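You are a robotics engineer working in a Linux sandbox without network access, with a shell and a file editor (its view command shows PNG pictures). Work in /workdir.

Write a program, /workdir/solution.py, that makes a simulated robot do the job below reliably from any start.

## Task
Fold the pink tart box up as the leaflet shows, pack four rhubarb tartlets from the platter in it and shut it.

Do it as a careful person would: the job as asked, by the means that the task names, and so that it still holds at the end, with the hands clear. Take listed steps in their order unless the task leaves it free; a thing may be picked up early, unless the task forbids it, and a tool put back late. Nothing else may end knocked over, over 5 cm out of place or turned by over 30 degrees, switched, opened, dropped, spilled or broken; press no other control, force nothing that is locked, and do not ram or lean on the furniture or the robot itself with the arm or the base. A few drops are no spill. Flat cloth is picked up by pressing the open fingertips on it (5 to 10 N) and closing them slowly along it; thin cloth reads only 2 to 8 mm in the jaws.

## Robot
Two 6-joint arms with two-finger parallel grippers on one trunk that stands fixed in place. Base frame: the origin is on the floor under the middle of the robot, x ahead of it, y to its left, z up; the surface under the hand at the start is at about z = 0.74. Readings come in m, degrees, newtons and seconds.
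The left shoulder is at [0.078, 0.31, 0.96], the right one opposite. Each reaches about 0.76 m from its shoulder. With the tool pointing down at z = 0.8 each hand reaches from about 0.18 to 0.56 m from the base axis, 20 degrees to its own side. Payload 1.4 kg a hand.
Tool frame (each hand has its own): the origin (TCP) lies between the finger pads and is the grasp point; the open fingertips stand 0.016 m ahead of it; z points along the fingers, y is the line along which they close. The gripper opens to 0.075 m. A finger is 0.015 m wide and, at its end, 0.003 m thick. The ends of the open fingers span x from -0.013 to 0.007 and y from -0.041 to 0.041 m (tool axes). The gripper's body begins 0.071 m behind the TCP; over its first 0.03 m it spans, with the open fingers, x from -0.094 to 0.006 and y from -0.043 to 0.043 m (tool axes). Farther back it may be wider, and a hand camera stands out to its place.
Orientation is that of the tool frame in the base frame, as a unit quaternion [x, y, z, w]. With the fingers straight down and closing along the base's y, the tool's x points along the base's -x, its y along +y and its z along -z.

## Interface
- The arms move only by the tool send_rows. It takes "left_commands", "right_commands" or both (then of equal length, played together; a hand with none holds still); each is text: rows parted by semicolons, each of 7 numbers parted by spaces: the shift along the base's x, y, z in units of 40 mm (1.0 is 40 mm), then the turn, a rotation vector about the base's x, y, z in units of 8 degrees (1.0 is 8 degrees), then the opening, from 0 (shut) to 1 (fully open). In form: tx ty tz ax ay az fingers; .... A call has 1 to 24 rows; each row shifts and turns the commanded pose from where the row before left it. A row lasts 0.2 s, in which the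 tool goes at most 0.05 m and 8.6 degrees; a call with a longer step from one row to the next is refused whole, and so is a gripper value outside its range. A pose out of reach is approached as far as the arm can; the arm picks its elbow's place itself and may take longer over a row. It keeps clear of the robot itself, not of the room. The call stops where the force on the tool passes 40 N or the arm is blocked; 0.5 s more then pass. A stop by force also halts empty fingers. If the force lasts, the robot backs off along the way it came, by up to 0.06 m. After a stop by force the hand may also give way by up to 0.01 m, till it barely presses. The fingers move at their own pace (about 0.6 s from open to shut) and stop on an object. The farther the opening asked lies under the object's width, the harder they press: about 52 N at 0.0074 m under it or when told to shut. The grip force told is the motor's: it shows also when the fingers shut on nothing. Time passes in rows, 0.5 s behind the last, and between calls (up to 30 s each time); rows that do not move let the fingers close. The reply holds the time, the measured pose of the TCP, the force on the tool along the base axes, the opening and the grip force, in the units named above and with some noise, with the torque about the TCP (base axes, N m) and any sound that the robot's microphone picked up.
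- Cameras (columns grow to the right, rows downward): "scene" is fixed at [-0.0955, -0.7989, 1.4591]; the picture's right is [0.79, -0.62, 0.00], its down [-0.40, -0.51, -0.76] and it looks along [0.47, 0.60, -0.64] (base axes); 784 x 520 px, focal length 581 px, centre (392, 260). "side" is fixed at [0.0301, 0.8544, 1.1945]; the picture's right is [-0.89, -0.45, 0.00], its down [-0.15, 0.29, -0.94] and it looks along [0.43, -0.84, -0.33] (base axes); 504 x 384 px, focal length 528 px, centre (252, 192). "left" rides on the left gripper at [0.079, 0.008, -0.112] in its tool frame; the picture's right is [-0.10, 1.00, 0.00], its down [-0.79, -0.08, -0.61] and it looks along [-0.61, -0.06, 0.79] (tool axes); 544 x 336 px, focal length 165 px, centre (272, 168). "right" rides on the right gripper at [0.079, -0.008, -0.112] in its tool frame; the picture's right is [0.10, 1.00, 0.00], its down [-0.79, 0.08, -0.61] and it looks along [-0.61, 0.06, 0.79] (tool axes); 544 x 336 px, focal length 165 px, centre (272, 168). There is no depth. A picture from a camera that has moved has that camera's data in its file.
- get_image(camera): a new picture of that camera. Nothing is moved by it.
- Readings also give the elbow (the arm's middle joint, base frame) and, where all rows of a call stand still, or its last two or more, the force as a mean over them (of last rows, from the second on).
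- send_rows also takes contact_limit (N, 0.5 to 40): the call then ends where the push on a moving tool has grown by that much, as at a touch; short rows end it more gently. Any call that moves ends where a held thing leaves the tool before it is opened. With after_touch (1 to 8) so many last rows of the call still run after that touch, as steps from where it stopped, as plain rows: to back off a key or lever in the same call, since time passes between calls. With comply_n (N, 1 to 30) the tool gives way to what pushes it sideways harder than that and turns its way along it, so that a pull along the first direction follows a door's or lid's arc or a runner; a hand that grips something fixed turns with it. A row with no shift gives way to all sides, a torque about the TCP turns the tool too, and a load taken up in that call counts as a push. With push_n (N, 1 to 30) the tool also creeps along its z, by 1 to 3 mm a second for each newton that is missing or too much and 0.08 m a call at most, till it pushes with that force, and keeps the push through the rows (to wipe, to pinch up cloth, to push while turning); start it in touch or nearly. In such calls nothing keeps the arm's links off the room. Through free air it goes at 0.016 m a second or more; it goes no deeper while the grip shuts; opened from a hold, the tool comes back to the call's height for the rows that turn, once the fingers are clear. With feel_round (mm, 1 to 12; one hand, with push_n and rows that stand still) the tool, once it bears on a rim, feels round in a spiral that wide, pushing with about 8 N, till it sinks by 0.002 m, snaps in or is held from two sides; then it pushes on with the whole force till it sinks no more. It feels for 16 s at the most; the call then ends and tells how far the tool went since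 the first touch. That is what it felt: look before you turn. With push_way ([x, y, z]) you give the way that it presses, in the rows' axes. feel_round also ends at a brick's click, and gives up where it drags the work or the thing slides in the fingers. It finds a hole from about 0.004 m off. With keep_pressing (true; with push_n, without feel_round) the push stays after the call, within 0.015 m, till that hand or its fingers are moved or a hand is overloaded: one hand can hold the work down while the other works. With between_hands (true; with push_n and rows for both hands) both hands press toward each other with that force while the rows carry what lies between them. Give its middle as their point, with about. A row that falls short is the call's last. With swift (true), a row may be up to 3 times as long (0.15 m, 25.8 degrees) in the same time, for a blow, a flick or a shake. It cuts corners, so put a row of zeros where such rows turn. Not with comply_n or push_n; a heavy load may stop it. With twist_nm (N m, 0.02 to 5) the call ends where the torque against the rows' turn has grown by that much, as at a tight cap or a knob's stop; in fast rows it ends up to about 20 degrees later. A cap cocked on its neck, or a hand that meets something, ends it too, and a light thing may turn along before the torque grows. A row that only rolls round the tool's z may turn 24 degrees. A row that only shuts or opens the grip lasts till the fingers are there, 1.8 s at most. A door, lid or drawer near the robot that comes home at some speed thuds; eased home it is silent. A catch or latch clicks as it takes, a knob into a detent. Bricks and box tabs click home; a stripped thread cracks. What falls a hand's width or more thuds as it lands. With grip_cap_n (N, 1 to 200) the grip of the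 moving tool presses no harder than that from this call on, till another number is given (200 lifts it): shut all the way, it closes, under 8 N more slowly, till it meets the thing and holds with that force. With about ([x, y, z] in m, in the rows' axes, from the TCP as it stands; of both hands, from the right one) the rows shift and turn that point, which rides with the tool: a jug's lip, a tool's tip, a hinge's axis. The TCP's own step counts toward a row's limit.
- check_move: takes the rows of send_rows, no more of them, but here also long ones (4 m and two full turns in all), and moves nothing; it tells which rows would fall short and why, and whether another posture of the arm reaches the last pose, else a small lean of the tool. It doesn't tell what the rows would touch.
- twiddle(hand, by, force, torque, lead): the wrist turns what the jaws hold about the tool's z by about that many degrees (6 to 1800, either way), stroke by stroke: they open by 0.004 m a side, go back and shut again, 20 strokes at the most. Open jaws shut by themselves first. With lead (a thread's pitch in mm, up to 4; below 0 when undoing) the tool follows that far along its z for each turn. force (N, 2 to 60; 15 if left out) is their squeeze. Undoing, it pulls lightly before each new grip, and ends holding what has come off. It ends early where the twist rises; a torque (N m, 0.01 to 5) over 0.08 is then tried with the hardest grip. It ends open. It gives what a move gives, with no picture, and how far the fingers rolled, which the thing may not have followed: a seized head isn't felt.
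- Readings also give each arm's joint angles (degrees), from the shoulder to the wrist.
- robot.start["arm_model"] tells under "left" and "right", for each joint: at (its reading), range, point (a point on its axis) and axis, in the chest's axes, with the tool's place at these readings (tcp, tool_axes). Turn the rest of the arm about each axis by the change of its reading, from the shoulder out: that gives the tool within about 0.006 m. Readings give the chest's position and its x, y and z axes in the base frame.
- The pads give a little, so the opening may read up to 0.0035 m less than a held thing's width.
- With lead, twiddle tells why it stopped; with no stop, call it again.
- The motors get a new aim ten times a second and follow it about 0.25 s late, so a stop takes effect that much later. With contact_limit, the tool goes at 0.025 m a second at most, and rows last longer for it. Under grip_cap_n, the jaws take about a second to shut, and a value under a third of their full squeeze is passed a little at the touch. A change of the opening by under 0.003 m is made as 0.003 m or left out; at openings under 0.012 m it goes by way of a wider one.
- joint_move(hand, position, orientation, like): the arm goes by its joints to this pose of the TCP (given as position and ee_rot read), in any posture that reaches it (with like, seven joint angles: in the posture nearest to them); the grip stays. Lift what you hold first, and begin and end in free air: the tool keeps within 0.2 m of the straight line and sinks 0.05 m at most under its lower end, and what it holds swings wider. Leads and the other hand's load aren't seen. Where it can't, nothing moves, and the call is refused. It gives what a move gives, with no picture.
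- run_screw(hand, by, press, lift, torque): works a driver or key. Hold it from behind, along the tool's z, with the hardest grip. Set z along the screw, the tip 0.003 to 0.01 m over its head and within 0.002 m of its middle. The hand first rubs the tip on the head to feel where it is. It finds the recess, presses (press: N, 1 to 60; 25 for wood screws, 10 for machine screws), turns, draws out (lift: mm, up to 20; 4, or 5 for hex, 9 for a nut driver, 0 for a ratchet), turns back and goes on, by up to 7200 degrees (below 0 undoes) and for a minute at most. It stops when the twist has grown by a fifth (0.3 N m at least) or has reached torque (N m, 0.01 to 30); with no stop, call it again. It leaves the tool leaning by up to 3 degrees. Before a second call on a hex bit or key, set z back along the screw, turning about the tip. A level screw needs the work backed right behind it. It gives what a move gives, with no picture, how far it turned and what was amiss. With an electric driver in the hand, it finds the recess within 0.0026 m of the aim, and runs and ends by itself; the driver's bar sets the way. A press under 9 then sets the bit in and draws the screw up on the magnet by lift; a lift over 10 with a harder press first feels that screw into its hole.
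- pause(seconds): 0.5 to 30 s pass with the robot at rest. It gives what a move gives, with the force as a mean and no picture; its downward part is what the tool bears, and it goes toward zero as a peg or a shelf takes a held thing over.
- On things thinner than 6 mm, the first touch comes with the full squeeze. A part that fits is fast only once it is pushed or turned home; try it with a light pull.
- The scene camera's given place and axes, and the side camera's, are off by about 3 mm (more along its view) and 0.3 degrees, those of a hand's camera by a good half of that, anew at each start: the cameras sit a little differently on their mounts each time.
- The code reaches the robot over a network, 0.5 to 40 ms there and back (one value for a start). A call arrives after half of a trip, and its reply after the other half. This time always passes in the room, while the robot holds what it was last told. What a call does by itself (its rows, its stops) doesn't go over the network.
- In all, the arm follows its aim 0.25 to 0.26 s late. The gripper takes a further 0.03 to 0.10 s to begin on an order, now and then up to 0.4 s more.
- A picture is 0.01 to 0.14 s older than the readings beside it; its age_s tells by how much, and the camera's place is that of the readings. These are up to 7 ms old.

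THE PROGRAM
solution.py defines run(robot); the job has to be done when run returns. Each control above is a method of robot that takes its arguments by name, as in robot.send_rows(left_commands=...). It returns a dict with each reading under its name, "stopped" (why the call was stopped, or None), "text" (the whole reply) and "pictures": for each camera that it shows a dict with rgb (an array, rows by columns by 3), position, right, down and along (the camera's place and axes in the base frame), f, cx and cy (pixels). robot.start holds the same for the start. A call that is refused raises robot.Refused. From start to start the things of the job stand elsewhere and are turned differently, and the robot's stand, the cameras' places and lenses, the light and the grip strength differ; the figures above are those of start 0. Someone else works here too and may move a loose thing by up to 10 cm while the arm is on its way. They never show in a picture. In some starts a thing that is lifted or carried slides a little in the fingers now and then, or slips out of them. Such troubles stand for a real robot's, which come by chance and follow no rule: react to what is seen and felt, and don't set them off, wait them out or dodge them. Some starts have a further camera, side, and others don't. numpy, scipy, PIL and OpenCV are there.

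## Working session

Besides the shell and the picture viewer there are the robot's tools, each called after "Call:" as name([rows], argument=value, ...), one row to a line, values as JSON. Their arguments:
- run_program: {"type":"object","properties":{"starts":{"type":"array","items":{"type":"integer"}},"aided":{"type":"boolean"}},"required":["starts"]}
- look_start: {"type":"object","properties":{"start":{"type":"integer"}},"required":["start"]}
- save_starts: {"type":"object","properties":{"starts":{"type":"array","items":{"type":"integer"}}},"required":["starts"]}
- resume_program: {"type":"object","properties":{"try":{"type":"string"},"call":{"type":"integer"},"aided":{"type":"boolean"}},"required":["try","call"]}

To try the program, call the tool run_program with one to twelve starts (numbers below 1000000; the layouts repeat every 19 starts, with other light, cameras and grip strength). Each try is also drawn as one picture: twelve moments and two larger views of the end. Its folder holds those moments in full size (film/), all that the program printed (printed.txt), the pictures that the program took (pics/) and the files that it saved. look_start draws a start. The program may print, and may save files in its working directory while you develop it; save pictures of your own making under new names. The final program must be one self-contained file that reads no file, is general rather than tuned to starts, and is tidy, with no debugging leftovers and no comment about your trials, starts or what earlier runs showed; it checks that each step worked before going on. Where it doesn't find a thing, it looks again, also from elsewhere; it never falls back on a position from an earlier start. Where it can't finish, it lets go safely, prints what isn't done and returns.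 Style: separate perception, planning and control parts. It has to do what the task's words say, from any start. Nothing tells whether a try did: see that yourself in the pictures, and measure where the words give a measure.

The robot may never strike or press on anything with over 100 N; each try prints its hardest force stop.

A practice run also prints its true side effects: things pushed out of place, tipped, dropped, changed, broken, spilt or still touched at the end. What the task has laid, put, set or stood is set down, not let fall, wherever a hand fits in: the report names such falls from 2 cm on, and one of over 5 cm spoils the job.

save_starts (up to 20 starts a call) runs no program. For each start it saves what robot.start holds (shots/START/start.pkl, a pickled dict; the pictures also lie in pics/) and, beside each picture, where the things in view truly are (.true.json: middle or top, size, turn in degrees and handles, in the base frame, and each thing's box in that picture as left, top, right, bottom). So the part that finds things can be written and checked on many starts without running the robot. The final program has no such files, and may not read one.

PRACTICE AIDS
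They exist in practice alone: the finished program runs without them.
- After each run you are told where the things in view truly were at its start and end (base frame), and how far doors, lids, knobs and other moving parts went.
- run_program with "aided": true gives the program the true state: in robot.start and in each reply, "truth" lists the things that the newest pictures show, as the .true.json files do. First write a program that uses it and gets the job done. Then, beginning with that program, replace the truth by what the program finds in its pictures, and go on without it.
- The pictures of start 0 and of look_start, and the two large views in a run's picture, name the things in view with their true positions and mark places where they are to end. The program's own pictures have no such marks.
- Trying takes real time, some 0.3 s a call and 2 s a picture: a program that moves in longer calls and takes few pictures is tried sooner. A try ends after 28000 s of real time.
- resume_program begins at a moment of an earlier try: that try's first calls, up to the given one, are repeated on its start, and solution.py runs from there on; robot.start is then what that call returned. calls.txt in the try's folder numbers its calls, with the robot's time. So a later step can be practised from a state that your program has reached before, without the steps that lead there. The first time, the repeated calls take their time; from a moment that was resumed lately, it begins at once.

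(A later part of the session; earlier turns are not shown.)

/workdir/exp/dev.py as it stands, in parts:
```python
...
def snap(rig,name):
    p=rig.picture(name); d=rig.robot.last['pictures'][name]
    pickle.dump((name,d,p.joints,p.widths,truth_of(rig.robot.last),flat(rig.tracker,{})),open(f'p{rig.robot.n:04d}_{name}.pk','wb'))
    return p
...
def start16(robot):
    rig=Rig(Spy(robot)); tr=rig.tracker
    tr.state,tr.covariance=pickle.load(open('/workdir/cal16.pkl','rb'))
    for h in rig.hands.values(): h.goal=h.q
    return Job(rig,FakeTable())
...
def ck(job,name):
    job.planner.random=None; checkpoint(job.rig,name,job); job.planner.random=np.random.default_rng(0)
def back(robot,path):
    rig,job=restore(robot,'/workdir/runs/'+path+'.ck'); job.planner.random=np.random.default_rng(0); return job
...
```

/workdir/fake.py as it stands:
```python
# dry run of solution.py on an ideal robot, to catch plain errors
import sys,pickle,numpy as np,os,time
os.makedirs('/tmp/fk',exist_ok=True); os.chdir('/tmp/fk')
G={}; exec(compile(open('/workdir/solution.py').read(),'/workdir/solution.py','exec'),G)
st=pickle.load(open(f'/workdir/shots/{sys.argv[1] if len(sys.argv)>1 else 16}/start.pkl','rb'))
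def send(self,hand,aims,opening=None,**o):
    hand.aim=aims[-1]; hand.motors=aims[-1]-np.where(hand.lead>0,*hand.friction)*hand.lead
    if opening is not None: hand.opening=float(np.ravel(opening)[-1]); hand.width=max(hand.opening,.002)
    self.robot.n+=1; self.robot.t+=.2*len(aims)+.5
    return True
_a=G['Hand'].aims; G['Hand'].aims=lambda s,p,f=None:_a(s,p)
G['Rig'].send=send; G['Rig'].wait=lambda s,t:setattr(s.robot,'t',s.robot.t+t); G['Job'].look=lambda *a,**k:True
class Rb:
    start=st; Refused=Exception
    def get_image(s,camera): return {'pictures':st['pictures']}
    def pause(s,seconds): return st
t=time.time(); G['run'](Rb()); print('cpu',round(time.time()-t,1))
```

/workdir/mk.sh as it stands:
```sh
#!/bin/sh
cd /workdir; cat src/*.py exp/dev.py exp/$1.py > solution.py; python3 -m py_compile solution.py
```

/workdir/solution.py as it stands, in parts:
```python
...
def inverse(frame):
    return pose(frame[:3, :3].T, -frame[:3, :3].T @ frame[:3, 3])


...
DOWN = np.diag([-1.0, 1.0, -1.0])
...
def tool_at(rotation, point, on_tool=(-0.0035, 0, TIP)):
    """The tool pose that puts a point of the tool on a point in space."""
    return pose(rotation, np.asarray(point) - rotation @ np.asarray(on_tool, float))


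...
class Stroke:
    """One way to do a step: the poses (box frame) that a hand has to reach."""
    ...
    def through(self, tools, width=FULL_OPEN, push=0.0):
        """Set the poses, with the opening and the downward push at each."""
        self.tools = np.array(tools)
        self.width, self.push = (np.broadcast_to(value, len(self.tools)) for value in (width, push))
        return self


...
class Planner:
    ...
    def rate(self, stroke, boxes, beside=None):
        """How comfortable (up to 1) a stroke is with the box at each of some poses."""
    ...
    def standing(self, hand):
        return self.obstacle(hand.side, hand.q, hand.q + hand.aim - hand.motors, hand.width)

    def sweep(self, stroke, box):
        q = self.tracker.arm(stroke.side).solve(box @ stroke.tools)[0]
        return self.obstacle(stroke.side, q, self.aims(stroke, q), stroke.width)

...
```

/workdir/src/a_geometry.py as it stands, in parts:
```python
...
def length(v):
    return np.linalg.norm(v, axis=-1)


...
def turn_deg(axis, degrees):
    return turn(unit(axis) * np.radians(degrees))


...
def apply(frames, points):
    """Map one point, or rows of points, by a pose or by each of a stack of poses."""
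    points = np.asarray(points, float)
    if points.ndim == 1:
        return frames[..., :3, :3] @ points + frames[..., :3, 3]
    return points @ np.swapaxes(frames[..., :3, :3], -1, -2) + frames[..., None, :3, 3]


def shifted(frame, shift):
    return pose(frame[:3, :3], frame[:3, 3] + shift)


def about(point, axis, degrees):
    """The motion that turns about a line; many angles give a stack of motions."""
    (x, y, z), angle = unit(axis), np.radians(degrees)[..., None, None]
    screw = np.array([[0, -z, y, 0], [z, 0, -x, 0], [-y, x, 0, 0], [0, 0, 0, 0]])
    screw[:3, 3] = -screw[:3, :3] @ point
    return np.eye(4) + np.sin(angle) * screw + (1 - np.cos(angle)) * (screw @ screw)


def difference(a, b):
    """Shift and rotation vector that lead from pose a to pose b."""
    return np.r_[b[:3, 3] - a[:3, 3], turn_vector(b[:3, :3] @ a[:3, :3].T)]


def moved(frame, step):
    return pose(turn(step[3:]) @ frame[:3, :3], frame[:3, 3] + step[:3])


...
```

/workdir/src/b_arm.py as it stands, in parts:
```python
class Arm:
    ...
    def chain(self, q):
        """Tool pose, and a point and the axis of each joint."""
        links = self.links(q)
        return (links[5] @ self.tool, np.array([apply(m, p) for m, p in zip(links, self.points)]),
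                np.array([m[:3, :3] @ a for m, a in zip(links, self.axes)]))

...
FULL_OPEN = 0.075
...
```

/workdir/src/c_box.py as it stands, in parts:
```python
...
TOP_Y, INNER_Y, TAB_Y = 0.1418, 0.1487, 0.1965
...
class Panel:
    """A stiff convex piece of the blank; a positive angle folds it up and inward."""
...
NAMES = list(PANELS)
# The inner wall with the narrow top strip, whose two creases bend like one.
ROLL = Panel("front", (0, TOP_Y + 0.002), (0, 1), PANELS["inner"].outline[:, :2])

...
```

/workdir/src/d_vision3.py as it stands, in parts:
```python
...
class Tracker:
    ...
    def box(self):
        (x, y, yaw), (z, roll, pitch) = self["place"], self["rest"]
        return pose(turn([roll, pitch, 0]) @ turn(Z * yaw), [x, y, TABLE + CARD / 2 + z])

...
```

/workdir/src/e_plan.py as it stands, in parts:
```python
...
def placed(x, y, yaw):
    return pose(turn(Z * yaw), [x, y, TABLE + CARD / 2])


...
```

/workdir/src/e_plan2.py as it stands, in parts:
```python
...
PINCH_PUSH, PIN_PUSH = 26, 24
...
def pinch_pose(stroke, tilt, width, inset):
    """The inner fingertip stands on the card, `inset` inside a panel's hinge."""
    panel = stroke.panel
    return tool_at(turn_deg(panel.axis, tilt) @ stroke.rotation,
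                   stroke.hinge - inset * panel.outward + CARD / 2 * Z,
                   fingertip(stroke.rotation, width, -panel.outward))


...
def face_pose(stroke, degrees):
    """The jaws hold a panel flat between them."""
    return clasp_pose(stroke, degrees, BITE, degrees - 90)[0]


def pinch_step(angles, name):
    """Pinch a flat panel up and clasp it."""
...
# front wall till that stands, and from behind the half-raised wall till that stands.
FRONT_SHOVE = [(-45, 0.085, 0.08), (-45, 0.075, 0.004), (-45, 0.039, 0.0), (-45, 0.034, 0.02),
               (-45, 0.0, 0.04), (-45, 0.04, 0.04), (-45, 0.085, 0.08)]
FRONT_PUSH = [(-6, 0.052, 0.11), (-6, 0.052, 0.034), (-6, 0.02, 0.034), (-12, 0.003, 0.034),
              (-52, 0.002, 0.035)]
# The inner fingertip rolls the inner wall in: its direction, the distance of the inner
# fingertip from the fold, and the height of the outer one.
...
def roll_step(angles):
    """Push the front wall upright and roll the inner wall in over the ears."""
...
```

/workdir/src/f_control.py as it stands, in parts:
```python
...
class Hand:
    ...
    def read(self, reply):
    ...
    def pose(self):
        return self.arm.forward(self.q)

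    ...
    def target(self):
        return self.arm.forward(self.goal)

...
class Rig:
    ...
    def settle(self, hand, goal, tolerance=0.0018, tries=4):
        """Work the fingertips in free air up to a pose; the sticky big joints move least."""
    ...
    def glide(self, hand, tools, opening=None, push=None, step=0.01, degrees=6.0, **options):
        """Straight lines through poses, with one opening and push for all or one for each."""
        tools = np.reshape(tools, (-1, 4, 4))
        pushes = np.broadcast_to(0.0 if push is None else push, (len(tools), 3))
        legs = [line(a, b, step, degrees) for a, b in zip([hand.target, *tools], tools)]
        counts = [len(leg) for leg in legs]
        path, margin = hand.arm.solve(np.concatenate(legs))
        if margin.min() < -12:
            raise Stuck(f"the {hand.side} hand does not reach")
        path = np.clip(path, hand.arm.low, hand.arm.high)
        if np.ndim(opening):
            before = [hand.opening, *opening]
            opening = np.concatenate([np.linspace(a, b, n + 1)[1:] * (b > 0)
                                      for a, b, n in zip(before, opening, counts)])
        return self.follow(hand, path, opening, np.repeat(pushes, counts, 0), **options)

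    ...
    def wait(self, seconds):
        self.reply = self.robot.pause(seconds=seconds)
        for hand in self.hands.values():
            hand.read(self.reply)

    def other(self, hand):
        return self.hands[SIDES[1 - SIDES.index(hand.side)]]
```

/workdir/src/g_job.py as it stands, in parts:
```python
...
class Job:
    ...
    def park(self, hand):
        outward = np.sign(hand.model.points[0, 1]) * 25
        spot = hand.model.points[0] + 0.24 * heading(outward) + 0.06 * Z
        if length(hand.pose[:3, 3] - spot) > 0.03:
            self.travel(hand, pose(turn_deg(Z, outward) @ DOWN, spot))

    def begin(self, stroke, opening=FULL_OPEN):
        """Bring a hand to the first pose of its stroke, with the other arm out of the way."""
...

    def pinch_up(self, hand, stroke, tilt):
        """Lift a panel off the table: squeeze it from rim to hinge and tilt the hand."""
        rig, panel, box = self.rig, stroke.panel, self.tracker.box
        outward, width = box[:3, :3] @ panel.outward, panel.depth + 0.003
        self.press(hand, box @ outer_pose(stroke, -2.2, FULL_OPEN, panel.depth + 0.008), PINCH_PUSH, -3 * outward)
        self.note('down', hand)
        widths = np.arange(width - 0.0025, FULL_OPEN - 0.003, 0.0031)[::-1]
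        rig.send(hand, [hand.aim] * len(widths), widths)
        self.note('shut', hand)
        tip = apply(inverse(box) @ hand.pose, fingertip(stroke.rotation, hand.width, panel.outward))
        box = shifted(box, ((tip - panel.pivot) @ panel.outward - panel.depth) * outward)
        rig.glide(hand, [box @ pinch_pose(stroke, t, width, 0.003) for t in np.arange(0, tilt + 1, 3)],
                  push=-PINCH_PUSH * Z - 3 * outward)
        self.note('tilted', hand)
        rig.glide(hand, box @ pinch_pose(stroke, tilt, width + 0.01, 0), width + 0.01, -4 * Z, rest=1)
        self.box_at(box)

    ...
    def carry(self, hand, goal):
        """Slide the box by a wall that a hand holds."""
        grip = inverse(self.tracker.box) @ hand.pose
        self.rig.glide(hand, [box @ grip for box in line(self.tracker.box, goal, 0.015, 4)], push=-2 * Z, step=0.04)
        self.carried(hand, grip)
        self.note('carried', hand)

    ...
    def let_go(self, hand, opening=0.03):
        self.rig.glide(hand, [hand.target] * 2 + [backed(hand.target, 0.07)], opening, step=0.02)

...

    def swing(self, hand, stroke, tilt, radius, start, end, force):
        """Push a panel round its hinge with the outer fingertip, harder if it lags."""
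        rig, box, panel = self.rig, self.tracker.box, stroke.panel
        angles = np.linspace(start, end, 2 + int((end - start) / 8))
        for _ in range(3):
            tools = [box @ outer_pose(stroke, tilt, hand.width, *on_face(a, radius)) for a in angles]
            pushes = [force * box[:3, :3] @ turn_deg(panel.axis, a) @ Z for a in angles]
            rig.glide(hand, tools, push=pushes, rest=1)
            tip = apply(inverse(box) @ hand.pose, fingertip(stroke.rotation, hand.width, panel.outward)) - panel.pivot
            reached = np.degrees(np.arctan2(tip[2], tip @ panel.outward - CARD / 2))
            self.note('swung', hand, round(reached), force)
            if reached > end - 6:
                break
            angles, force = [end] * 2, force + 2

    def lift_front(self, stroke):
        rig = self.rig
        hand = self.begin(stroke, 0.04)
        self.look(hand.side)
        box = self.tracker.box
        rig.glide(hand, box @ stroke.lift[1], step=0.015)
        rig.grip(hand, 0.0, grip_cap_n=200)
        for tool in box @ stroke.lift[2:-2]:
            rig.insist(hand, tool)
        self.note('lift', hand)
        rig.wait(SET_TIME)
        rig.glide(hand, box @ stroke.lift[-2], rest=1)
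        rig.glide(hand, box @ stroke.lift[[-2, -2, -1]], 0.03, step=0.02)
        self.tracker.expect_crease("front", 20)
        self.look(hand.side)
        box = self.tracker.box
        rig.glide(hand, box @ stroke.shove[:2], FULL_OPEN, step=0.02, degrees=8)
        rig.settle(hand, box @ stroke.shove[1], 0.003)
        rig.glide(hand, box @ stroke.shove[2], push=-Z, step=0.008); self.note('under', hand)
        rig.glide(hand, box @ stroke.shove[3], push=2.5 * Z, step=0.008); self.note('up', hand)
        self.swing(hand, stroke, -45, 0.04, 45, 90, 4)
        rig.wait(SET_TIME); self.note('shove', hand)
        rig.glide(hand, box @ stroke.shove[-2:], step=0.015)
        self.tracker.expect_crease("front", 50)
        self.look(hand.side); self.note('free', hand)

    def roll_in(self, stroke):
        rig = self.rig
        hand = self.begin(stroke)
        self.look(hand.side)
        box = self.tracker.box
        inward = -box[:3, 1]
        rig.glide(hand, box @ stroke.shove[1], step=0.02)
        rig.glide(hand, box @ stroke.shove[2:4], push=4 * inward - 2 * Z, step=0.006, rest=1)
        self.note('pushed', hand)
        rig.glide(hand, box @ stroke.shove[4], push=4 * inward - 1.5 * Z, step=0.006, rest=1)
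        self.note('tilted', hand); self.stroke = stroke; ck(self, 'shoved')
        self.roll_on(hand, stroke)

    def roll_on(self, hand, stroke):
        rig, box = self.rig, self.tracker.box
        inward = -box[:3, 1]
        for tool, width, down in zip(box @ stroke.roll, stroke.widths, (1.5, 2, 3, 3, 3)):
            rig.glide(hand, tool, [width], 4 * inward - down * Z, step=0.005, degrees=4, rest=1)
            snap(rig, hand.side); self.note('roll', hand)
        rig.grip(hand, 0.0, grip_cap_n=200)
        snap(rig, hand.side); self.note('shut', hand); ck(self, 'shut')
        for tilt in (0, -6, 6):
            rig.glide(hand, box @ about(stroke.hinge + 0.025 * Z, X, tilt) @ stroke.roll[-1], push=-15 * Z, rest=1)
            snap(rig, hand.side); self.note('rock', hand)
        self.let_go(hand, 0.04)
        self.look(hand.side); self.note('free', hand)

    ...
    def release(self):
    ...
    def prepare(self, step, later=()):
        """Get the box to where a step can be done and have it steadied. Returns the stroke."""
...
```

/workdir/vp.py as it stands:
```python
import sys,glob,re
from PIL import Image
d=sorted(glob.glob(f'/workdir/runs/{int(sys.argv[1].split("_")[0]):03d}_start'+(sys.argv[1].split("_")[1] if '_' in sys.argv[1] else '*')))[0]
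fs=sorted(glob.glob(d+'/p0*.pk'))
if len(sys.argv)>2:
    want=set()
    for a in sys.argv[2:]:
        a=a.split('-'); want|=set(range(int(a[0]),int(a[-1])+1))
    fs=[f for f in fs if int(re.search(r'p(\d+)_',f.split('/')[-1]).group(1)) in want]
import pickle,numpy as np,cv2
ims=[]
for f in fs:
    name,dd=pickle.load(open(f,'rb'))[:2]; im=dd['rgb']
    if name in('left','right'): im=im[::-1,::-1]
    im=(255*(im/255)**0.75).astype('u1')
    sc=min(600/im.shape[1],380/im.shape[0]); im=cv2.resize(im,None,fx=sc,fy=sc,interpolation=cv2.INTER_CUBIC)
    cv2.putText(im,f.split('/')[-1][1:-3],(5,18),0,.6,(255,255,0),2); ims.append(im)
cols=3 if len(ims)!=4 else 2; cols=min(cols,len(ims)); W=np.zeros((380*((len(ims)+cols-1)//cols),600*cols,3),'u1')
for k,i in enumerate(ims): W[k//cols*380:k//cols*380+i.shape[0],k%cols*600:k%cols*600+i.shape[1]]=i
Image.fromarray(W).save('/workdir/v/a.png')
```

```bash
cd /workdir && python3 - <<'E'
import re
p='src/e_plan2.py'; s=open(p).read()
s=s.replace("(-45, 0.075, 0.004), (-45, 0.039, 0.0),","(-45, 0.07, 0.003), (-45, 0.039, 0.005),")
a=s.index("FRONT_PUSH = "); b=s.index("# The inner fingertip rolls")
s=s[:a]+"""FRONT_PUSH = [(-52, 0.09, 0.07), (-52, 0.038, 0.02), (-52, 0.002, 0.036)]
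"""+s[b:]
open(p,'w').write(s)
p='src/g_job.py'; s=open(p).read()
s=s.replace("push=-Z, step=0.008); self.note('under'","step=0.008); self.note('under'")
s=s.replace("def swing(self, hand, stroke, tilt, radius, start, end, force):","def swing(self, hand, stroke, tilt, radius, start, end, force, lift=1):")
s=s.replace("pushes = [force * box[:3, :3] @ turn_deg(panel.axis, a) @ Z for a in angles]","pushes = [force * box[:3, :3] @ turn_deg(panel.axis, a) @ Z * (1, 1, lift) for a in angles]")
a=s.index("        inward = -box[:3, 1]\n        rig.glide(hand, box @ stroke.shove[1], step=0.02)"); b=s.index("        self.note('tilted', hand); self.stroke")
s=s[:a]+"""        rig.glide(hand, box @ stroke.shove[1], step=0.015)
        rig.settle(hand, box @ stroke.shove[1], 0.003)
        self.swing(hand, stroke, -52, 0.037, 45, 90, 4, 0)
"""+s[b:]
s=s.replace("""        for tool, width, down in zip(box @ stroke.roll, stroke.widths, (1.5, 2, 3, 3, 3)):
            rig.glide(hand, tool, [width], 4 * inward - down * Z, step=0.005, degrees=4, rest=1)
""","""        raised = 0
        for tool, width, down in zip(box @ stroke.roll, stroke.widths, (0, 1, 2, 2, 2)):
            raised += 0.6 * (hand.target[2, 3] - raised - hand.pose[2, 3])
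            rig.glide(hand, shifted(tool, raised * Z), [width], 4 * inward - down * Z, step=0.005, degrees=3, rest=1)
""")
open(p,'w').write(s)
p='src/f_control.py'; s=open(p).read()
s=s.replace("""        counts = [len(leg) for leg in legs]
""","""        before = [hand.target, *itertools.chain(*legs)][-2]
        last = difference(before, tools[-1])
        if length(last[:3]) + 0.18 * length(last[3:]) > 0.008:
            legs[-1][-1:] = [moved(before, share * last) for share in (0.55, 0.85, 1)]
        counts = [len(leg) for leg in legs]
""")
open(p,'w').write(s)
E
cat > exp/e25.py <<'E'
def run(robot):
    job=back(robot,'060_start16/lifted'); A=lambda: job.tracker.angles; rig=job.rig
    s=job.prepare(roll_step(A())); ck(job,'squared')
    job.roll_in(s); job.release(); ck(job,'rolled')
E
./mk.sh e25; python3 fake.py | tail -3
```

```text
329 free -2,85,96 t0.3 w40.0 F3,-1,-1 g0 b
CHECKPOINT rolled call 331 t 47.0
cpu 0.9
```

```bash
cd /workdir && tail -5 solution.py && ls runs | tail -3
```

```text
    print(tag,'in',*u(-1),'out',*u(1),'t',round(np.degrees(np.arcsin(T[:3,2]@P.outward)),1),'w',round(h.width*1e3,1),'F',round(h.force@B[:3,:3]@P.outward),round(h.force[2]),'g',rig.reply[h.side+'_grasp_force'],'box',b and round((b[:3]-job.b0)@B[:3,:3]@P.outward*1e3),'ang',a.get(name))
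def run(robot):
    job=back(robot,'060_start16/lifted'); A=lambda: job.tracker.angles; rig=job.rig
    s=job.prepare(roll_step(A())); ck(job,'squared')
    job.roll_in(s); job.release(); ck(job,'rolled')
058_start16
059_start16
060_start16
```

Call:
resume_program(try="runs/060_start16", call=298, aided=true)

```text
start 16: the program ran to its end; ended at 616 s after 42 calls; force stops 0; side effects: none; picture: runs/061_start16/film.png
truly, at the start (base frame, m): pink tart box middle [0.365, -0.046, 0.741], turned -169.0 degrees; rhubarb tartlet middle [0.386, 0.232, 0.76], turned -79.0 degrees; pink tart box inside top [0.365, -0.047, 0.743], turned -169.0 degrees; rhubarb tartlet middle [0.37, 0.319, 0.76], turned -42.0 degrees; rhubarb tartlet middle [0.294, 0.215, 0.76], turned -5.0 degrees; rhubarb tartlet middle [0.278, 0.302, 0.76], turned 32.0 degrees; pink tart box right front ear middle [0.233, 0.049, 0.741], turned to -0.0 degrees (shut 90.0, open 0.0); pink tart box front wall middle [0.343, 0.069, 0.741], turned to -0.0 degrees (shut 90.0, open 0.0); pink tart box wall top middle [0.338, 0.097, 0.741], turned to -0.0 degrees (shut 90.0, open 0.0); pink tart box inner wall middle [0.333, 0.124, 0.741], turned to 0.0 degrees (shut 90.0, open 0.0); pink tart box right side middle [0.255, -0.066, 0.741], turned to 0.0 degrees (shut 90.0, open 0.0); platter middle [0.332, 0.267, 0.744], turned 101.0 degrees; pink tart box left front ear middle [0.453, 0.09, 0.741], turned to -0.0 degrees (shut 90.0, open 0.0); pink tart box left side middle [0.474, -0.025, 0.741], turned to 0.0 degrees (shut 90.0, open 0.0); pink tart box right back ear middle [0.276, -0.18, 0.741], turned to 0.0 degrees (shut 90.0, open 0.0); pink tart box back wall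 middle [0.386, -0.161, 0.741], turned to -0.0 degrees (shut 90.0, open 0.0)
truly, at the end (base frame, m): pink tart box middle [0.403, -0.16, 0.742], turned -164.0 degrees; rhubarb tartlet middle [0.386, 0.232, 0.76], turned -79.0 degrees; pink tart box inside top [0.403, -0.161, 0.743], turned -164.0 degrees; rhubarb tartlet middle [0.37, 0.319, 0.76], turned -42.0 degrees; rhubarb tartlet middle [0.294, 0.215, 0.76], turned -5.0 degrees; rhubarb tartlet middle [0.278, 0.302, 0.76], turned 32.0 degrees; pink tart box inner wall middle [0.375, -0.062, 0.799], turned to 77.1 degrees (shut 90.0, open 0.0); pink tart box wall top middle [0.369, -0.041, 0.784], turned to 23.9 degrees (shut 90.0, open 0.0); pink tart box front wall middle [0.373, -0.057, 0.761], turned to 51.9 degrees (shut 90.0, open 0.0); pink tart box right front ear middle [0.317, -0.088, 0.772], turned to 80.9 degrees (shut 90.0, open 0.0); pink tart box left front ear middle [0.439, -0.054, 0.772], turned to 82.2 degrees (shut 90.0, open 0.0); pink tart box left back ear middle [0.491, -0.231, 0.772], turned to 79.8 degrees (shut 90.0, open 0.0); pink tart box right back ear middle [0.367, -0.268, 0.771], turned to 77.6 degrees (shut 90.0, open 0.0); pink tart box back wall middle [0.435, -0.272, 0.741], turned to -0.0 degrees (shut 90.0, open 0.0); pink tart box right side middle [0.315, -0.185, 0.766], turned to 78.8 degrees (shut 90.0, open 0.0); pink tart box left side middle [0.491, -0.134, 0.766], turned to 77.2 degrees (shut 90.0, open 0.0)
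truly, parts that move: pink tart box right front ear turns from 90 (shut) to 0 (open) degrees: -0 at the start, -0 to 90.2 on the way, 80.9 at the end; pink tart box front wall turns from 90 (shut) to 0 (open) degrees: -0 at the start, -0 to 90.7 on the way, 51.9 at the end; pink tart box wall top turns from 90 (shut) to 0 (open) degrees: -0 at the start, -0 to 53.6 on the way, 23.9 at the end; pink tart box inner wall turns from 90 (shut) to 0 (open) degrees: 0 at the start, 0 to 139.4 on the way, 77.1 at the end; pink tart box right side turns from 90 (shut) to 0 (open) degrees: 0 at the start, 0 to 91.1 on the way, 78.8 at the end; pink tart box left front ear turns from 90 (shut) to 0 (open) degrees: -0 at the start, -0 to 90.3 on the way, 82.2 at the end; pink tart box left side turns from 90 (shut) to 0 (open) degrees: 0 at the start, 0 to 92 on the way, 77.2 at the end; pink tart box right back ear turns from 90 (shut) to 0 (open) degrees: 0 at the start, 0 to 82.6 on the way, 77.6 at the end
L0.5 303 held -84,49,31 t-0.8 w2.0 F-1,3,1 g59 b4,2,1 NF=88 N=91 fr=45
L0.3 307 on ears 2,-95,43 t0.4 w74.8 F3,0,2 g0 b-2,0,1 FB=84 F=92 FF=88
308 squared 1,-96,42 t0.2 w74.8 F-2,0,15 g0 b-2,0,1
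L0.5 310 free -88,79,88 t-1.2 w29.9 F2,-3,-1 g0 b0,2,0
CHECKPOINT squared call 310 t 582.3
L0.2 314 swung 0,68,70 t-52.6 w74.8 F-3,5,1 g1 b0,1,0 fr=90 NF=90 93 4
314 tilted 0,68,70 t-52.6 w74.8 F-3,5,1 g1 b0,1,0
CHECKPOINT shoved call 314 t 592.1
316 roll 1,71,61 t-50.7 w56.5 F-3,5,2 g1 b0,0,0 tilt3 bk=3 FF=90
318 roll 1,69,47 t-34.7 w50.8 F-4,4,1 g1 b0,-1,1 top=5 in=84 bk=1
320 roll 1,71,35 t-19.9 w39.7 F-4,6,2 g1 b0,-1,1 top=9 in=106
   ! 321 stopped row 7 (left hand): the held thing left the tool; the command
324 roll 1,76,30 t-9.6 w27.3 F-4,7,2 g3 b0,-1,1 in=126 FB=82
326 roll 1,80,29 t-7.4 w16.8 F-4,6,3 g17 b-1,-2,1 top=14 in=139
328 shut 1,82,28 t-6.7 w11.9 F-3,6,3 g46 b-1,-2,1 top=33 in=133
CHECKPOINT shut call 328 t 604.4
330 rock 0,84,25 t-6.2 w10.4 F3,-3,16 g37 b-1,-2,1 top=41 in=129
   ! 331 stopped row 4 (left hand): the arm was blocked; the commanded pose i
333 rock -1,84,27 t-10.9 w11.6 F1,-1,0 g44 b-1,-2,1
335 rock 1,85,23 t-0.1 w8.4 F-3,2,14 g48 b-1,-2,1 top=54 in=124
L0.2 337 free 0,89,89 t1.0 w40.3 F2,-4,0 g0 b1,3,1 tilt4 in=77 top=24 bk=4 fr=52 NF=88
L0.4 CHECKPOINT rolled call 340 t 616.1
```

```bash
cd /workdir && cat > exp/e26.py <<'E'
def run(robot):
    job=back(robot,'061_start16/shut'); A=lambda: job.tracker.angles; rig=job.rig
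    s=job.stroke; hand=rig.hands[s.side]; box=job.tracker.box
    base=box@face_pose(s,90); base=shifted(base,-0.004*box[:3,1])
    top=apply(box,s.hinge+0.05*Z)
    for tilt in (0,8,16,24):
        rig.glide(hand,about(top,box[:3,:3]@s.panel.axis,tilt)@base,push=-15*Z,degrees=3,rest=1)
        snap(rig,hand.side); job.note('pry',hand,tilt)
    rig.wait(2); snap(rig,hand.side); job.note('wait',hand)
    rig.glide(hand,base,push=-15*Z,degrees=3,rest=1)
    snap(rig,hand.side); job.note('back',hand)
    job.let_go(hand,0.04); job.look(hand.side); job.note('free',hand)
    job.release(); job.note('free',hand); ck(job,'rolled')
E
./mk.sh e26; python3 fake.py | tail -3
```

```text
330 pry 0,88,26 t0.1 w2.0 F-3,6,3 g0 b 0
332 pry 0,91,26 t8.1 w2.0 F-3,6,3 g0 b 8
Traceback (most recent call last):
  File "/workdir/fake.py", line 17, in <module>
    t=time.time(); G['run'](Rb()); print('cpu',round(time.time()-t,1))
                   ~~~~~~~~^^^^^^
  File "/workdir/solution.py", line 1718, in run
    rig.glide(hand,about(top,box[:3,:3]@s.panel.axis,tilt)@base,push=-15*Z,degrees=3,rest=1)
    ~~~~~~~~~^^^^^^^^^^^^^^^^^^^^^^^^^^^^^^^^^^^^^^^^^^^^^^^^^^^^^^^^^^^^^^^^^^^^^^^^^^^^^^^
  File "/workdir/solution.py", line 1249, in glide
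    raise Stuck(f"the {hand.side} hand does not reach")
Stuck: the left hand does not reach
```

```bash
cd /workdir && cat > t21.py <<'E'
exec(open('solution.py').read())
job=back(None,'061_start16/shut'); P=job.planner; rig=job.rig; box=job.tracker.box
L=rig.hands['left']; print((inverse(box)@L.pose).round(2))
res=[]
for x,yaw,lean,side in itertools.product((-.072,-.055,-.04,.04,.055,.072),range(-120,121,30),(-20,0,20,35),(-30,-15,0,15,30)):
    R=turn_deg(Y,side)@turn_deg(Z,yaw)@DOWN@turn_deg(Y,-lean)
    d=tool_at(R,(x,.088,.053))
    s=Stroke('right').through([shifted(d,.04*Z),d],0,[0,22])
    r=P.rate(s,box[None],P.standing(L))[0]
    if r>0: res.append((round(np.degrees(np.arccos(-R[2,2]))),x,yaw,lean,side,round(r,2)))
for r in sorted(res)[:25]: print(r)
E
python3 t21.py
```

```text
[[-1.   -0.02  0.01 -0.  ]
 [-0.02  0.99 -0.12  0.08]
 [-0.   -0.12 -0.99  0.04]
 [ 0.    0.    0.    1.  ]]
```

```bash
cd /workdir && cat > t21.py <<'E'
exec(open('solution.py').read())
job=back(None,'061_start16/shut'); P=job.planner; rig=job.rig; box=job.tracker.box
S=[]
for x,yaw,lean,side in itertools.product((-.072,-.055,.055,.072),range(-120,121,30),(0,20,35),(-30,-15,0,15,30)):
    R=turn_deg(Y,side)@turn_deg(X,lean)@turn_deg(Z,yaw)@DOWN
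    d=tool_at(R,(x,.088,.053))
    s=Stroke('right',tag=(round(np.degrees(np.arccos(-R[2,2]))),x,yaw,lean,side)).through([shifted(d,.04*Z),d],0,[0,22])
    if P.rate(s,box[None])[0]>0: S.append(s)
print(len(S))
for along,lean in itertools.product((-.03,0,.03),(-30,-15,0,15,30)):
    R=turn_deg(Y,lean)@DOWN
    h=Stroke('left').through([tool_at(R,(along,.088,.026))],0.01)
    r0=P.rate(h,box[None])[0]
    if r0<=0: print(along,lean,'left no',round(r0,2)); continue
    ob=P.sweep(h,box)
    res=sorted((*s.tag,round(float(r),2)) for s in S for r in [P.rate(s,box[None],ob)[0]] if r>0)
    print(along,lean,len(res),res[:3])
E
python3 t21.py
```

```text
319
-0.03 -30 left no -0.18
-0.03 -15 2 [(35, 0.072, 30, 35, 0, 0.0), (38, 0.072, -90, 35, 15, 0.13)]
-0.03 0 0 []
-0.03 15 0 []
-0.03 30 left no -2.25
0 -30 1 [(38, 0.072, -90, 35, 15, 0.21)]
0 -15 0 []
0 0 0 []
0 15 2 [(45, -0.072, -90, 35, -30, 0.73), (45, -0.055, -90, 35, -30, 0.37)]
0 30 left no -3.52
0.03 -30 0 []
0.03 -15 0 []
0.03 0 0 []
0.03 15 left no -2.4
0.03 30 left no -4.86
```

```bash
cd /workdir && cat > exp/e26.py <<'E'
def run(robot):
    job=back(robot,'061_start16/shut'); A=lambda: job.tracker.angles; rig=job.rig
    s=job.stroke; hand=rig.hands[s.side]
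    job.release(); job.park(rig.other(hand))
    rig.glide(hand,hand.pose,rest=1)
    job.carry(hand,placed(0.38,-0.07,0.3)); job.look(hand.side)
    box=job.tracker.box
    base=box@face_pose(s,90); base=shifted(base,-0.004*box[:3,1])
    top=apply(box,s.hinge+0.05*Z)
    for tilt in (0,8,16,24):
        rig.glide(hand,about(top,box[:3,:3]@s.panel.axis,tilt)@base,push=-15*Z,degrees=3,rest=1)
        snap(rig,hand.side); job.note('pry',hand,tilt)
    rig.wait(2); snap(rig,hand.side); job.note('wait',hand)
    rig.glide(hand,base,push=-15*Z,degrees=3,rest=1)
    snap(rig,hand.side); job.note('back',hand)
    job.let_go(hand,0.04); job.look(hand.side); job.note('free',hand)
    ck(job,'rolled')
E
./mk.sh e26; python3 fake.py | tail -3
```

```text
345 free 1,88,98 t-0.2 w40.0 F-3,6,3 g0 b
CHECKPOINT rolled call 345 t 22.299999999999997
cpu 0.1
```

Call:
resume_program(try="runs/061_start16", call=328, aided=true)

```text
start 16: the program ran to its end; ended at 630 s after 21 calls; force stops 0; side effects: pie box front is still touched; pie box inner is still touched; picture: runs/062_start16/film.png
truly, at the start (base frame, m): pink tart box middle [0.365, -0.046, 0.741], turned -169.0 degrees; rhubarb tartlet middle [0.386, 0.232, 0.76], turned -79.0 degrees; pink tart box inside top [0.365, -0.047, 0.743], turned -169.0 degrees; rhubarb tartlet middle [0.37, 0.319, 0.76], turned -42.0 degrees; rhubarb tartlet middle [0.294, 0.215, 0.76], turned -5.0 degrees; rhubarb tartlet middle [0.278, 0.302, 0.76], turned 32.0 degrees; pink tart box right front ear middle [0.233, 0.049, 0.741], turned to -0.0 degrees (shut 90.0, open 0.0); pink tart box front wall middle [0.343, 0.069, 0.741], turned to -0.0 degrees (shut 90.0, open 0.0); pink tart box wall top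 middle [0.338, 0.097, 0.741], turned to -0.0 degrees (shut 90.0, open 0.0); pink tart box inner wall middle [0.333, 0.124, 0.741], turned to 0.0 degrees (shut 90.0, open 0.0); pink tart box right side middle [0.255, -0.066, 0.741], turned to 0.0 degrees (shut 90.0, open 0.0); platter middle [0.332, 0.267, 0.744], turned 101.0 degrees; pink tart box left front ear middle [0.453, 0.09, 0.741], turned to -0.0 degrees (shut 90.0, open 0.0); pink tart box left side middle [0.474, -0.025, 0.741], turned to 0.0 degrees (shut 90.0, open 0.0); pink tart box right back ear middle [0.276, -0.18, 0.741], turned to 0.0 degrees (shut 90.0, open 0.0); pink tart box back wall middle [0.386, -0.161, 0.741], turned to -0.0 degrees (shut 90.0, open 0.0)
truly, at the end (base frame, m): pink tart box middle [0.374, -0.06, 0.812], turned -160.0 degrees; rhubarb tartlet middle [0.386, 0.232, 0.76], turned -79.0 degrees; pink tart box inside top [0.375, -0.062, 0.813], turned -160.0 degrees; rhubarb tartlet middle [0.37, 0.319, 0.76], turned -42.0 degrees; rhubarb tartlet middle [0.294, 0.215, 0.76], turned -5.0 degrees; rhubarb tartlet middle [0.278, 0.302, 0.76], turned 32.0 degrees; pink tart box inner wall middle [0.35, 0.002, 0.862], turned to 97.2 degrees (shut 90.0, open 0.0); pink tart box front wall middle [0.342, 0.023, 0.851], turned to 85.0 degrees (shut 90.0, open 0.0); pink tart box wall top middle [0.343, 0.019, 0.878], turned to 38.4 degrees (shut 90.0, open 0.0); pink tart box right front ear middle [0.29, -0.002, 0.85], turned to 89.1 degrees (shut 90.0, open 0.0); pink tart box left front ear middle [0.399, 0.038, 0.852], turned to 89.1 degrees (shut 90.0, open 0.0); pink tart box right side middle [0.293, -0.094, 0.835], turned to 88.0 degrees (shut 90.0, open 0.0); pink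 tart box left side middle [0.457, -0.034, 0.838], turned to 88.0 degrees (shut 90.0, open 0.0); pink tart box right back ear middle [0.351, -0.17, 0.823], turned to 81.4 degrees (shut 90.0, open 0.0); pink tart box left back ear middle [0.463, -0.129, 0.825], turned to 81.3 degrees (shut 90.0, open 0.0); pink tart box back wall middle [0.414, -0.168, 0.793], turned to -3.2 degrees (shut 90.0, open 0.0)
truly, parts that move: pink tart box right front ear turns from 90 (shut) to 0 (open) degrees: -0 at the start, -0 to 90.2 on the way, 89.1 at the end; pink tart box front wall turns from 90 (shut) to 0 (open) degrees: -0 at the start, -0 to 90.7 on the way, 85 at the end; pink tart box wall top turns from 90 (shut) to 0 (open) degrees: -0 at the start, -0 to 66.1 on the way, 38.4 at the end; pink tart box inner wall turns from 90 (shut) to 0 (open) degrees: 0 at the start, 0 to 139.4 on the way, 97.2 at the end; pink tart box right side turns from 90 (shut) to 0 (open) degrees: 0 at the start, 0 to 91.3 on the way, 88 at the end; pink tart box left front ear turns from 90 (shut) to 0 (open) degrees: -0 at the start, -0 to 90.3 on the way, 89.1 at the end; pink tart box left side turns from 90 (shut) to 0 (open) degrees: 0 at the start, 0 to 92 on the way, 88 at the end; pink tart box right back ear turns from 90 (shut) to 0 (open) degrees: 0 at the start, 0 to 82.6 on the way, 81.4 at the end
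L0.0 334 carried 3,87,28 t-9.1 w8.1 F2,-3,1 g59 b3,-5,3 tilt10 top=56 in=123 bk=-3
L0.0 337 pry 4,89,25 t-1.2 w8.1 F-1,2,13 g59 b2,1,0 tilt2 0
339 pry 7,77,25 t3.5 w8.7 F-3,6,12 g59 b3,-10,-1 top=59 in=120 bk=0 8
341 pry 8,60,24 t6.8 w9.6 F-4,5,12 g58 b6,-29,-1 top=61 in=118 16
343 pry 11,44,24 t10.2 w11.3 F-3,6,12 g59 b9,-44,0 top=66 in=114 24
345 wait 11,44,24 t10.2 w11.3 F-2,6,12 g59 b9,-44,0
347 back 8,55,23 t-5.7 w8.1 F4,-5,13 g59 b12,-39,2 tilt7 top=58 in=121 bk=-2
L0.1 349 free 2,68,88 t0.9 w40.6 F1,-1,-3 g4 b1,-2,-1 tilt9 in=97 fr=85 top=38 N=88 F=88
CHECKPOINT rolled call 349 t 629.5
```

```bash
cd /workdir && grep -l "'inner'" exp/*.py; cat exp/e19.py 2>/dev/null | head -20; python3 - <<'E'
p='src/c_box.py'; s=open(p).read()
s=s.replace("""# The inner wall with the narrow top strip, whose two creases bend like one.
ROLL = Panel("front", (0, TOP_Y + 0.002),""","""# The inner wall and the narrow top strip, which are first bent up as one.
ROLL = Panel("front", (0, TOP_Y),""")
open(p,'w').write(s)
p='src/g_job.py'; s=open(p).read()
s=s.replace("def pinch_up(self, hand, stroke, tilt):","def pinch_up(self, hand, stroke, tilt, inset=0.003, squeeze=200):")
s=s.replace("panel.outward, panel.depth + 0.003\n","panel.outward, panel.depth + inset\n")
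s=s.replace("""pinch_pose(stroke, t, width, 0.003) for t in np.arange(0, tilt + 1, 3)],
                  push=-PINCH_PUSH * Z - 3 * outward)""","""pinch_pose(stroke, t, width, inset) for t in np.arange(0, tilt + 1, 3)],
                  push=-PINCH_PUSH * Z - 3 * outward, grip_cap_n=squeeze)""")
s=s.replace("width + 0.01, -4 * Z, rest=1)","width + 0.01, -4 * Z, rest=1, grip_cap_n=200)")
open(p,'w').write(s)
E
cat > exp/e27.py <<'E'
def run(robot):
    job=start16(robot); A=lambda: job.tracker.angles; rig=job.rig
    s=job.prepare(pinch_step(A(),'inner')); print(s.side,s.cost)
    hand=job.begin(s); job.look(hand.side)
    job.pinch_up(hand,s,48,0.005,7)
    rig.glide(hand,shifted(hand.target,0.06*Z),FULL_OPEN,step=0.02); job.look(hand.side); job.note('free',hand)
E
./mk.sh e27; python3 fake.py | tail -3
```

```text
exp/dev.py
def run(robot):
    job=back(robot,'031_start16/flap'); rig=job.rig
    def rest(hand,stroke,a):
        job.bend(hand,stroke,a,84); rig.grip(hand,0.04,3); snap(rig,hand.side); job.note('   REST',hand); rig.grip(hand,0.0,3)
    for name,plan in (('near',((134,20,1),(134,0,4),(146,0,1),(146,10,1))),('far',((146,0,1),(154,0,1),(154,10,1)))):
        stroke = job.planner.choose(crease_strokes(name,140))
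        hand = job.begin(stroke)
        job.clasp(hand, stroke, 70, 90, 2)
        for a,t,n in plan:
            for k in range(n):
                if k: job.bend(hand,stroke,a,100)
                job.bend(hand,stroke,100 if k else 90,a)
            if t: rig.robot.pause(seconds=t)
            print(a,t,n,rig.reply[hand.side+'_ft_torque']); rest(hand,stroke,a)
        job.let_go(hand); job.look(hand.side)
_n=Job.note
Job.note=lambda j,t,h,*m: _n(j,t,h,*m) if t!='bent' or abs(h.pose[2,1])>.5 else None
goal [ 0.36 -0.12] 8 1 s
Traceback (most recent call last):
  File "/workdir/fake.py", line 17, in <module>
    t=time.time(); G['run'](Rb()); print('cpu',round(time.time()-t,1))
                   ~~~~~~~~^^^^^^
  File "/workdir/solution.py", line 1714, in run
    s=job.prepare(pinch_step(A(),'inner')); print(s.side,s.cost)
  File "/workdir/solution.py", line 1588, in prepare
    self.move_box(goal)
    ~~~~~~~~~~~~~^^^^^^
  File "/workdir/solution.py", line 1510, in move_box
    raise Stuck("no hand can slide the box")
Stuck: no hand can slide the box
```

```bash
cd /workdir && ls runs/03[01]_start16/*.ck runs/04[0-4]_start16/*.ck; cat exp/e20.py; sed -i "s/job=start16(robot)/job=back(robot,'031_start16\/flap')/" exp/e27.py && ./mk.sh e27; python3 fake.py 2>&1| tail -12
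```

```text
runs/030_start16/down.ck
runs/031_start16/far wing.ck
runs/031_start16/flap.ck
runs/031_start16/near wing.ck
runs/031_start16/near.ck
runs/040_start16/flat.ck
runs/044_start16/inner.ck
def run(robot):
    job=back(robot,'031_start16/flap'); rig=job.rig
    for name,r0,r1 in (('far',.62,.75),):
        stroke = job.planner.choose(flatten_strokes(name))
        d=stroke.panel.depth; inner=np.array([-.048,CARD/2])
        outers=[inner + FULL_OPEN * heading(4)[:2], inner + FULL_OPEN * heading(14)[:2]]+[on_face(a,d*np.interp(a,(90,145),(.55,.62))) for a in (90,105,120,132,144)]
        way,widths=zip(*[span_pose(stroke,inner,o) for o in outers]); way=np.array(way)
        hand = job.begin(stroke)
        job.look(hand.side)
        job.press(hand, job.tracker.box @ way[0], 24)
        fine(job,'0',hand,name,stroke)
        box = job.tracker.box
        box = shifted(box, apply(hand.pose, TIP * Z) - apply(box @ way[0], TIP * Z))
        for t in (5,10,20,30,60):
            for part in (slice(1,None),slice(-3,0,-1)):
                rig.glide(hand, box @ way[part], widths[part], -24 * Z, degrees=8, rest=1)
                if part.start==1:
                    for _ in range(max(1,t//30)): rig.robot.pause(seconds=min(t,30))
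                snap(rig, hand.side); fine(job,str(t),hand,name,stroke)
        job.let_off(hand)
        for _ in range(2):
            rig.robot.pause(seconds=20); snap(rig, hand.side); fine(job,'later',hand,name,stroke)
right 0.0
110 down 0,167,-6 t-2.2 w75.0 F1,1,-1 g0 b
111 shut 0,167,-6 t-2.2 w57.2 F1,1,-1 g0 b
112 tilted 0,156,23 t48.2 w57.2 F1,1,-1 g0 b
114 free -1,167,87 t48.0 w75.0 F1,1,-1 g0 b
cpu 0.1
```

Call:
resume_program(try="runs/031_start16", call=106, aided=true)

```text
start 16: the program ran to its end; ended at 235 s after 11 calls; force stops 0; side effects: none; picture: runs/063_start16/film.png
truly, at the start (base frame, m): pink tart box middle [0.365, -0.046, 0.741], turned -169.0 degrees; rhubarb tartlet middle [0.386, 0.232, 0.76], turned -79.0 degrees; pink tart box inside top [0.365, -0.047, 0.743], turned -169.0 degrees; rhubarb tartlet middle [0.37, 0.319, 0.76], turned -42.0 degrees; rhubarb tartlet middle [0.294, 0.215, 0.76], turned -5.0 degrees; rhubarb tartlet middle [0.278, 0.302, 0.76], turned 32.0 degrees; pink tart box right front ear middle [0.233, 0.049, 0.741], turned to -0.0 degrees (shut 90.0, open 0.0); pink tart box front wall middle [0.343, 0.069, 0.741], turned to -0.0 degrees (shut 90.0, open 0.0); pink tart box wall top middle [0.338, 0.097, 0.741], turned to -0.0 degrees (shut 90.0, open 0.0); pink tart box inner wall middle [0.333, 0.124, 0.741], turned to 0.0 degrees (shut 90.0, open 0.0); pink tart box right side middle [0.255, -0.066, 0.741], turned to 0.0 degrees (shut 90.0, open 0.0); platter middle [0.332, 0.267, 0.744], turned 101.0 degrees; pink tart box left front ear middle [0.453, 0.09, 0.741], turned to -0.0 degrees (shut 90.0, open 0.0); pink tart box left side middle [0.474, -0.025, 0.741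], turned to 0.0 degrees (shut 90.0, open 0.0); pink tart box right back ear middle [0.276, -0.18, 0.741], turned to 0.0 degrees (shut 90.0, open 0.0); pink tart box back wall middle [0.386, -0.161, 0.741], turned to -0.0 degrees (shut 90.0, open 0.0)
truly, at the end (base frame, m): pink tart box middle [0.353, -0.218, 0.742], turned 178.0 degrees; rhubarb tartlet middle [0.386, 0.232, 0.76], turned -79.0 degrees; pink tart box inside top [0.353, -0.22, 0.743], turned 178.0 degrees; rhubarb tartlet middle [0.37, 0.319, 0.76], turned -42.0 degrees; rhubarb tartlet middle [0.294, 0.215, 0.76], turned -5.0 degrees; rhubarb tartlet middle [0.278, 0.302, 0.76], turned 32.0 degrees; pink tart box inner wall middle [0.36, -0.045, 0.745], turned to -1.2 degrees (shut 90.0, open 0.0); pink tart box wall top middle [0.359, -0.073, 0.742], turned to 7.2 degrees (shut 90.0, open 0.0); pink tart box front wall middle [0.358, -0.101, 0.742], turned to -0.0 degrees (shut 90.0, open 0.0); pink tart box right front ear middle [0.262, -0.096, 0.765], turned to -1.2 degrees (shut 90.0, open 0.0); pink tart box left front ear middle [0.453, -0.104, 0.765], turned to -0.9 degrees (shut 90.0, open 0.0); pink tart box right side middle [0.257, -0.214, 0.765], turned to 68.8 degrees (shut 90.0, open 0.0); pink tart box left side middle [0.447, -0.222, 0.765], turned to 70.7 degrees (shut 90.0, open 0.0); platter middle [0.332, 0.267, 0.744], turned 101.0 degrees; pink tart box back wall middle [0.348, -0.335, 0.741], turned to 0.0 degrees (shut 90.0, open 0.0); pink tart box right back ear middle [0.252, -0.33, 0.765], turned to -1.2 degrees (shut 90.0, open 0.0)
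truly, parts that move: pink tart box right front ear turns from 90 (shut) to 0 (open) degrees: -0 at the start, -1.3 to 1 on the way, -1.2 at the end; pink tart box front wall turns from 90 (shut) to 0 (open) degrees: -0 at the start, -0.1 to 1.1 on the way, -0 at the end; pink tart box wall top turns from 90 (shut) to 0 (open) degrees: -0 at the start, -0 to 7.2 on the way, 7.2 at the end; pink tart box inner wall turns from 90 (shut) to 0 (open) degrees: 0 at the start, -1.2 to 0 on the way, -1.2 at the end; pink tart box right side turns from 90 (shut) to 0 (open) degrees: 0 at the start, 0 to 136.1 on the way, 68.8 at the end; pink tart box left front ear turns from 90 (shut) to 0 (open) degrees: -0 at the start, -5 to 0.1 on the way, -0.9 at the end; pink tart box left side turns from 90 (shut) to 0 (open) degrees: 0 at the start, 0 to 140.1 on the way, 70.7 at the end; pink tart box right back ear turns from 90 (shut) to 0 (open) degrees: 0 at the start, -1.3 to 0 on the way, -1.2 at the end
right 0.0
L0.7 112 down 1,167,0 t-2.5 w74.5 F-3,1,25 g0 b-2,-1,0
113 shut 2,167,-1 t-2.8 w60.0 F-1,4,26 g16 b-1,3,0
114 tilted -1,153,16 t43.7 w56.3 F0,3,28 g0 b-2,3,0 top=7
L0.6 117 free -1,158,84 t47.1 w74.8 F0,0,-1 g0 b0,-2,1
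```

```bash
cd /workdir && python3 - <<'E'
import pickle,glob
for f in sorted(glob.glob('/workdir/runs/063_start16/p0*.pk'))+sorted(glob.glob('/workdir/runs/031_start16/p0*.pk')):
    d=pickle.load(open(f,'rb')); a=d[4][1]; print(f[-26:],d[4][0],{k:a.get(k) for k in('front','top','inner')})
E
python3 vp.py 63; grep -n "in=" runs/04[2-4]_start16/printed.txt | head
```

```text
063_start16/p0108_right.pk [0.352, -0.222, 0.742, -2.0, 0] {'front': -0.0, 'top': -0.0, 'inner': 0.0}
063_start16/p0117_right.pk [0.353, -0.218, 0.742, -2.0, 0] {'front': -0.0, 'top': 7.2, 'inner': -1.2}
031_start16/p0022_right.pk [0.359, -0.243, 0.742, -1.0, 0] {'front': 0.9, 'top': 0.0, 'inner': 0.0}
031_start16/p0034_right.pk [0.385, -0.245, 0.742, -3.0, 0] {'front': 0.2, 'top': 0.0, 'inner': 0.0}
031_start16/p0042_right.pk [0.374, -0.25, 0.742, -4.0, 0] {'front': 1.0, 'top': -0.0, 'inner': 0.0}
031_start16/p0044_right.pk [0.374, -0.25, 0.742, -4.0, 0] {'front': None, 'top': None, 'inner': None}
031_start16/p0056_right.pk [0.382, -0.25, 0.742, 0.0, 0] {'front': None, 'top': None, 'inner': None}
031_start16/p0064_right.pk [0.373, -0.253, 0.742, 0.0, 0] {'front': None, 'top': None, 'inner': None}
031_start16/p0067_right.pk [0.373, -0.253, 0.742, 0.0, 0] {'front': None, 'top': None, 'inner': None}
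031_start16/p0079_right.pk [0.361, -0.25, 0.742, -3.0, 0] {'front': None, 'top': None, 'inner': None}
031_start16/p0086_right.pk [0.357, -0.248, 0.742, -3.0, 0] {'front': None, 'top': None, 'inner': None}
031_start16/p0088_right.pk [0.357, -0.248, 0.742, -3.0, 0] {'front': None, 'top': None, 'inner': None}
031_start16/p0099_right.pk [0.353, -0.218, 0.742, -3.0, 0] {'front': None, 'top': None, 'inner': None}
031_start16/p0106_right.pk [0.352, -0.222, 0.742, -2.0, 0] {'front': None, 'top': None, 'inner': None}
runs/044_start16/printed.txt:26:174 tilted -16,154,16 t44.3 w51.6 F0,4,26 g0 b0,2,0 in=30 top=6
runs/044_start16/printed.txt:27:177 clasped -14,151,39 t-2.8 w2.9 F3,2,3 g25 b-2,-4,-1 in=69 top=12
runs/044_start16/printed.txt:28:L0.5 183 clasped 0,144,32 t-0.3 w2.0 F3,2,0 g59 b-2,-5,0 in=75 fr=2
runs/044_start16/printed.txt:29:184 bent -1,128,24 t29.4 w2.0 F-2,-2,8 g59 b-1,-6,1 in=110 fr=-0 top=9
runs/044_start16/printed.txt:30:186 bent 0,148,27 t-12.6 w2.0 F-2,-2,5 g59 b-2,-7,0 in=77 top=1
runs/044_start16/printed.txt:31:L0.5 188 free 1,169,96 t-12.0 w30.2 F1,0,-1 g0 b0,-2,0 in=63
runs/044_start16/printed.txt:33:N=78 F=77 top=1 in=63 flap=91 NF=-1 NB=-1 FF=-1 FB=-1 NW=92 FW=90
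```

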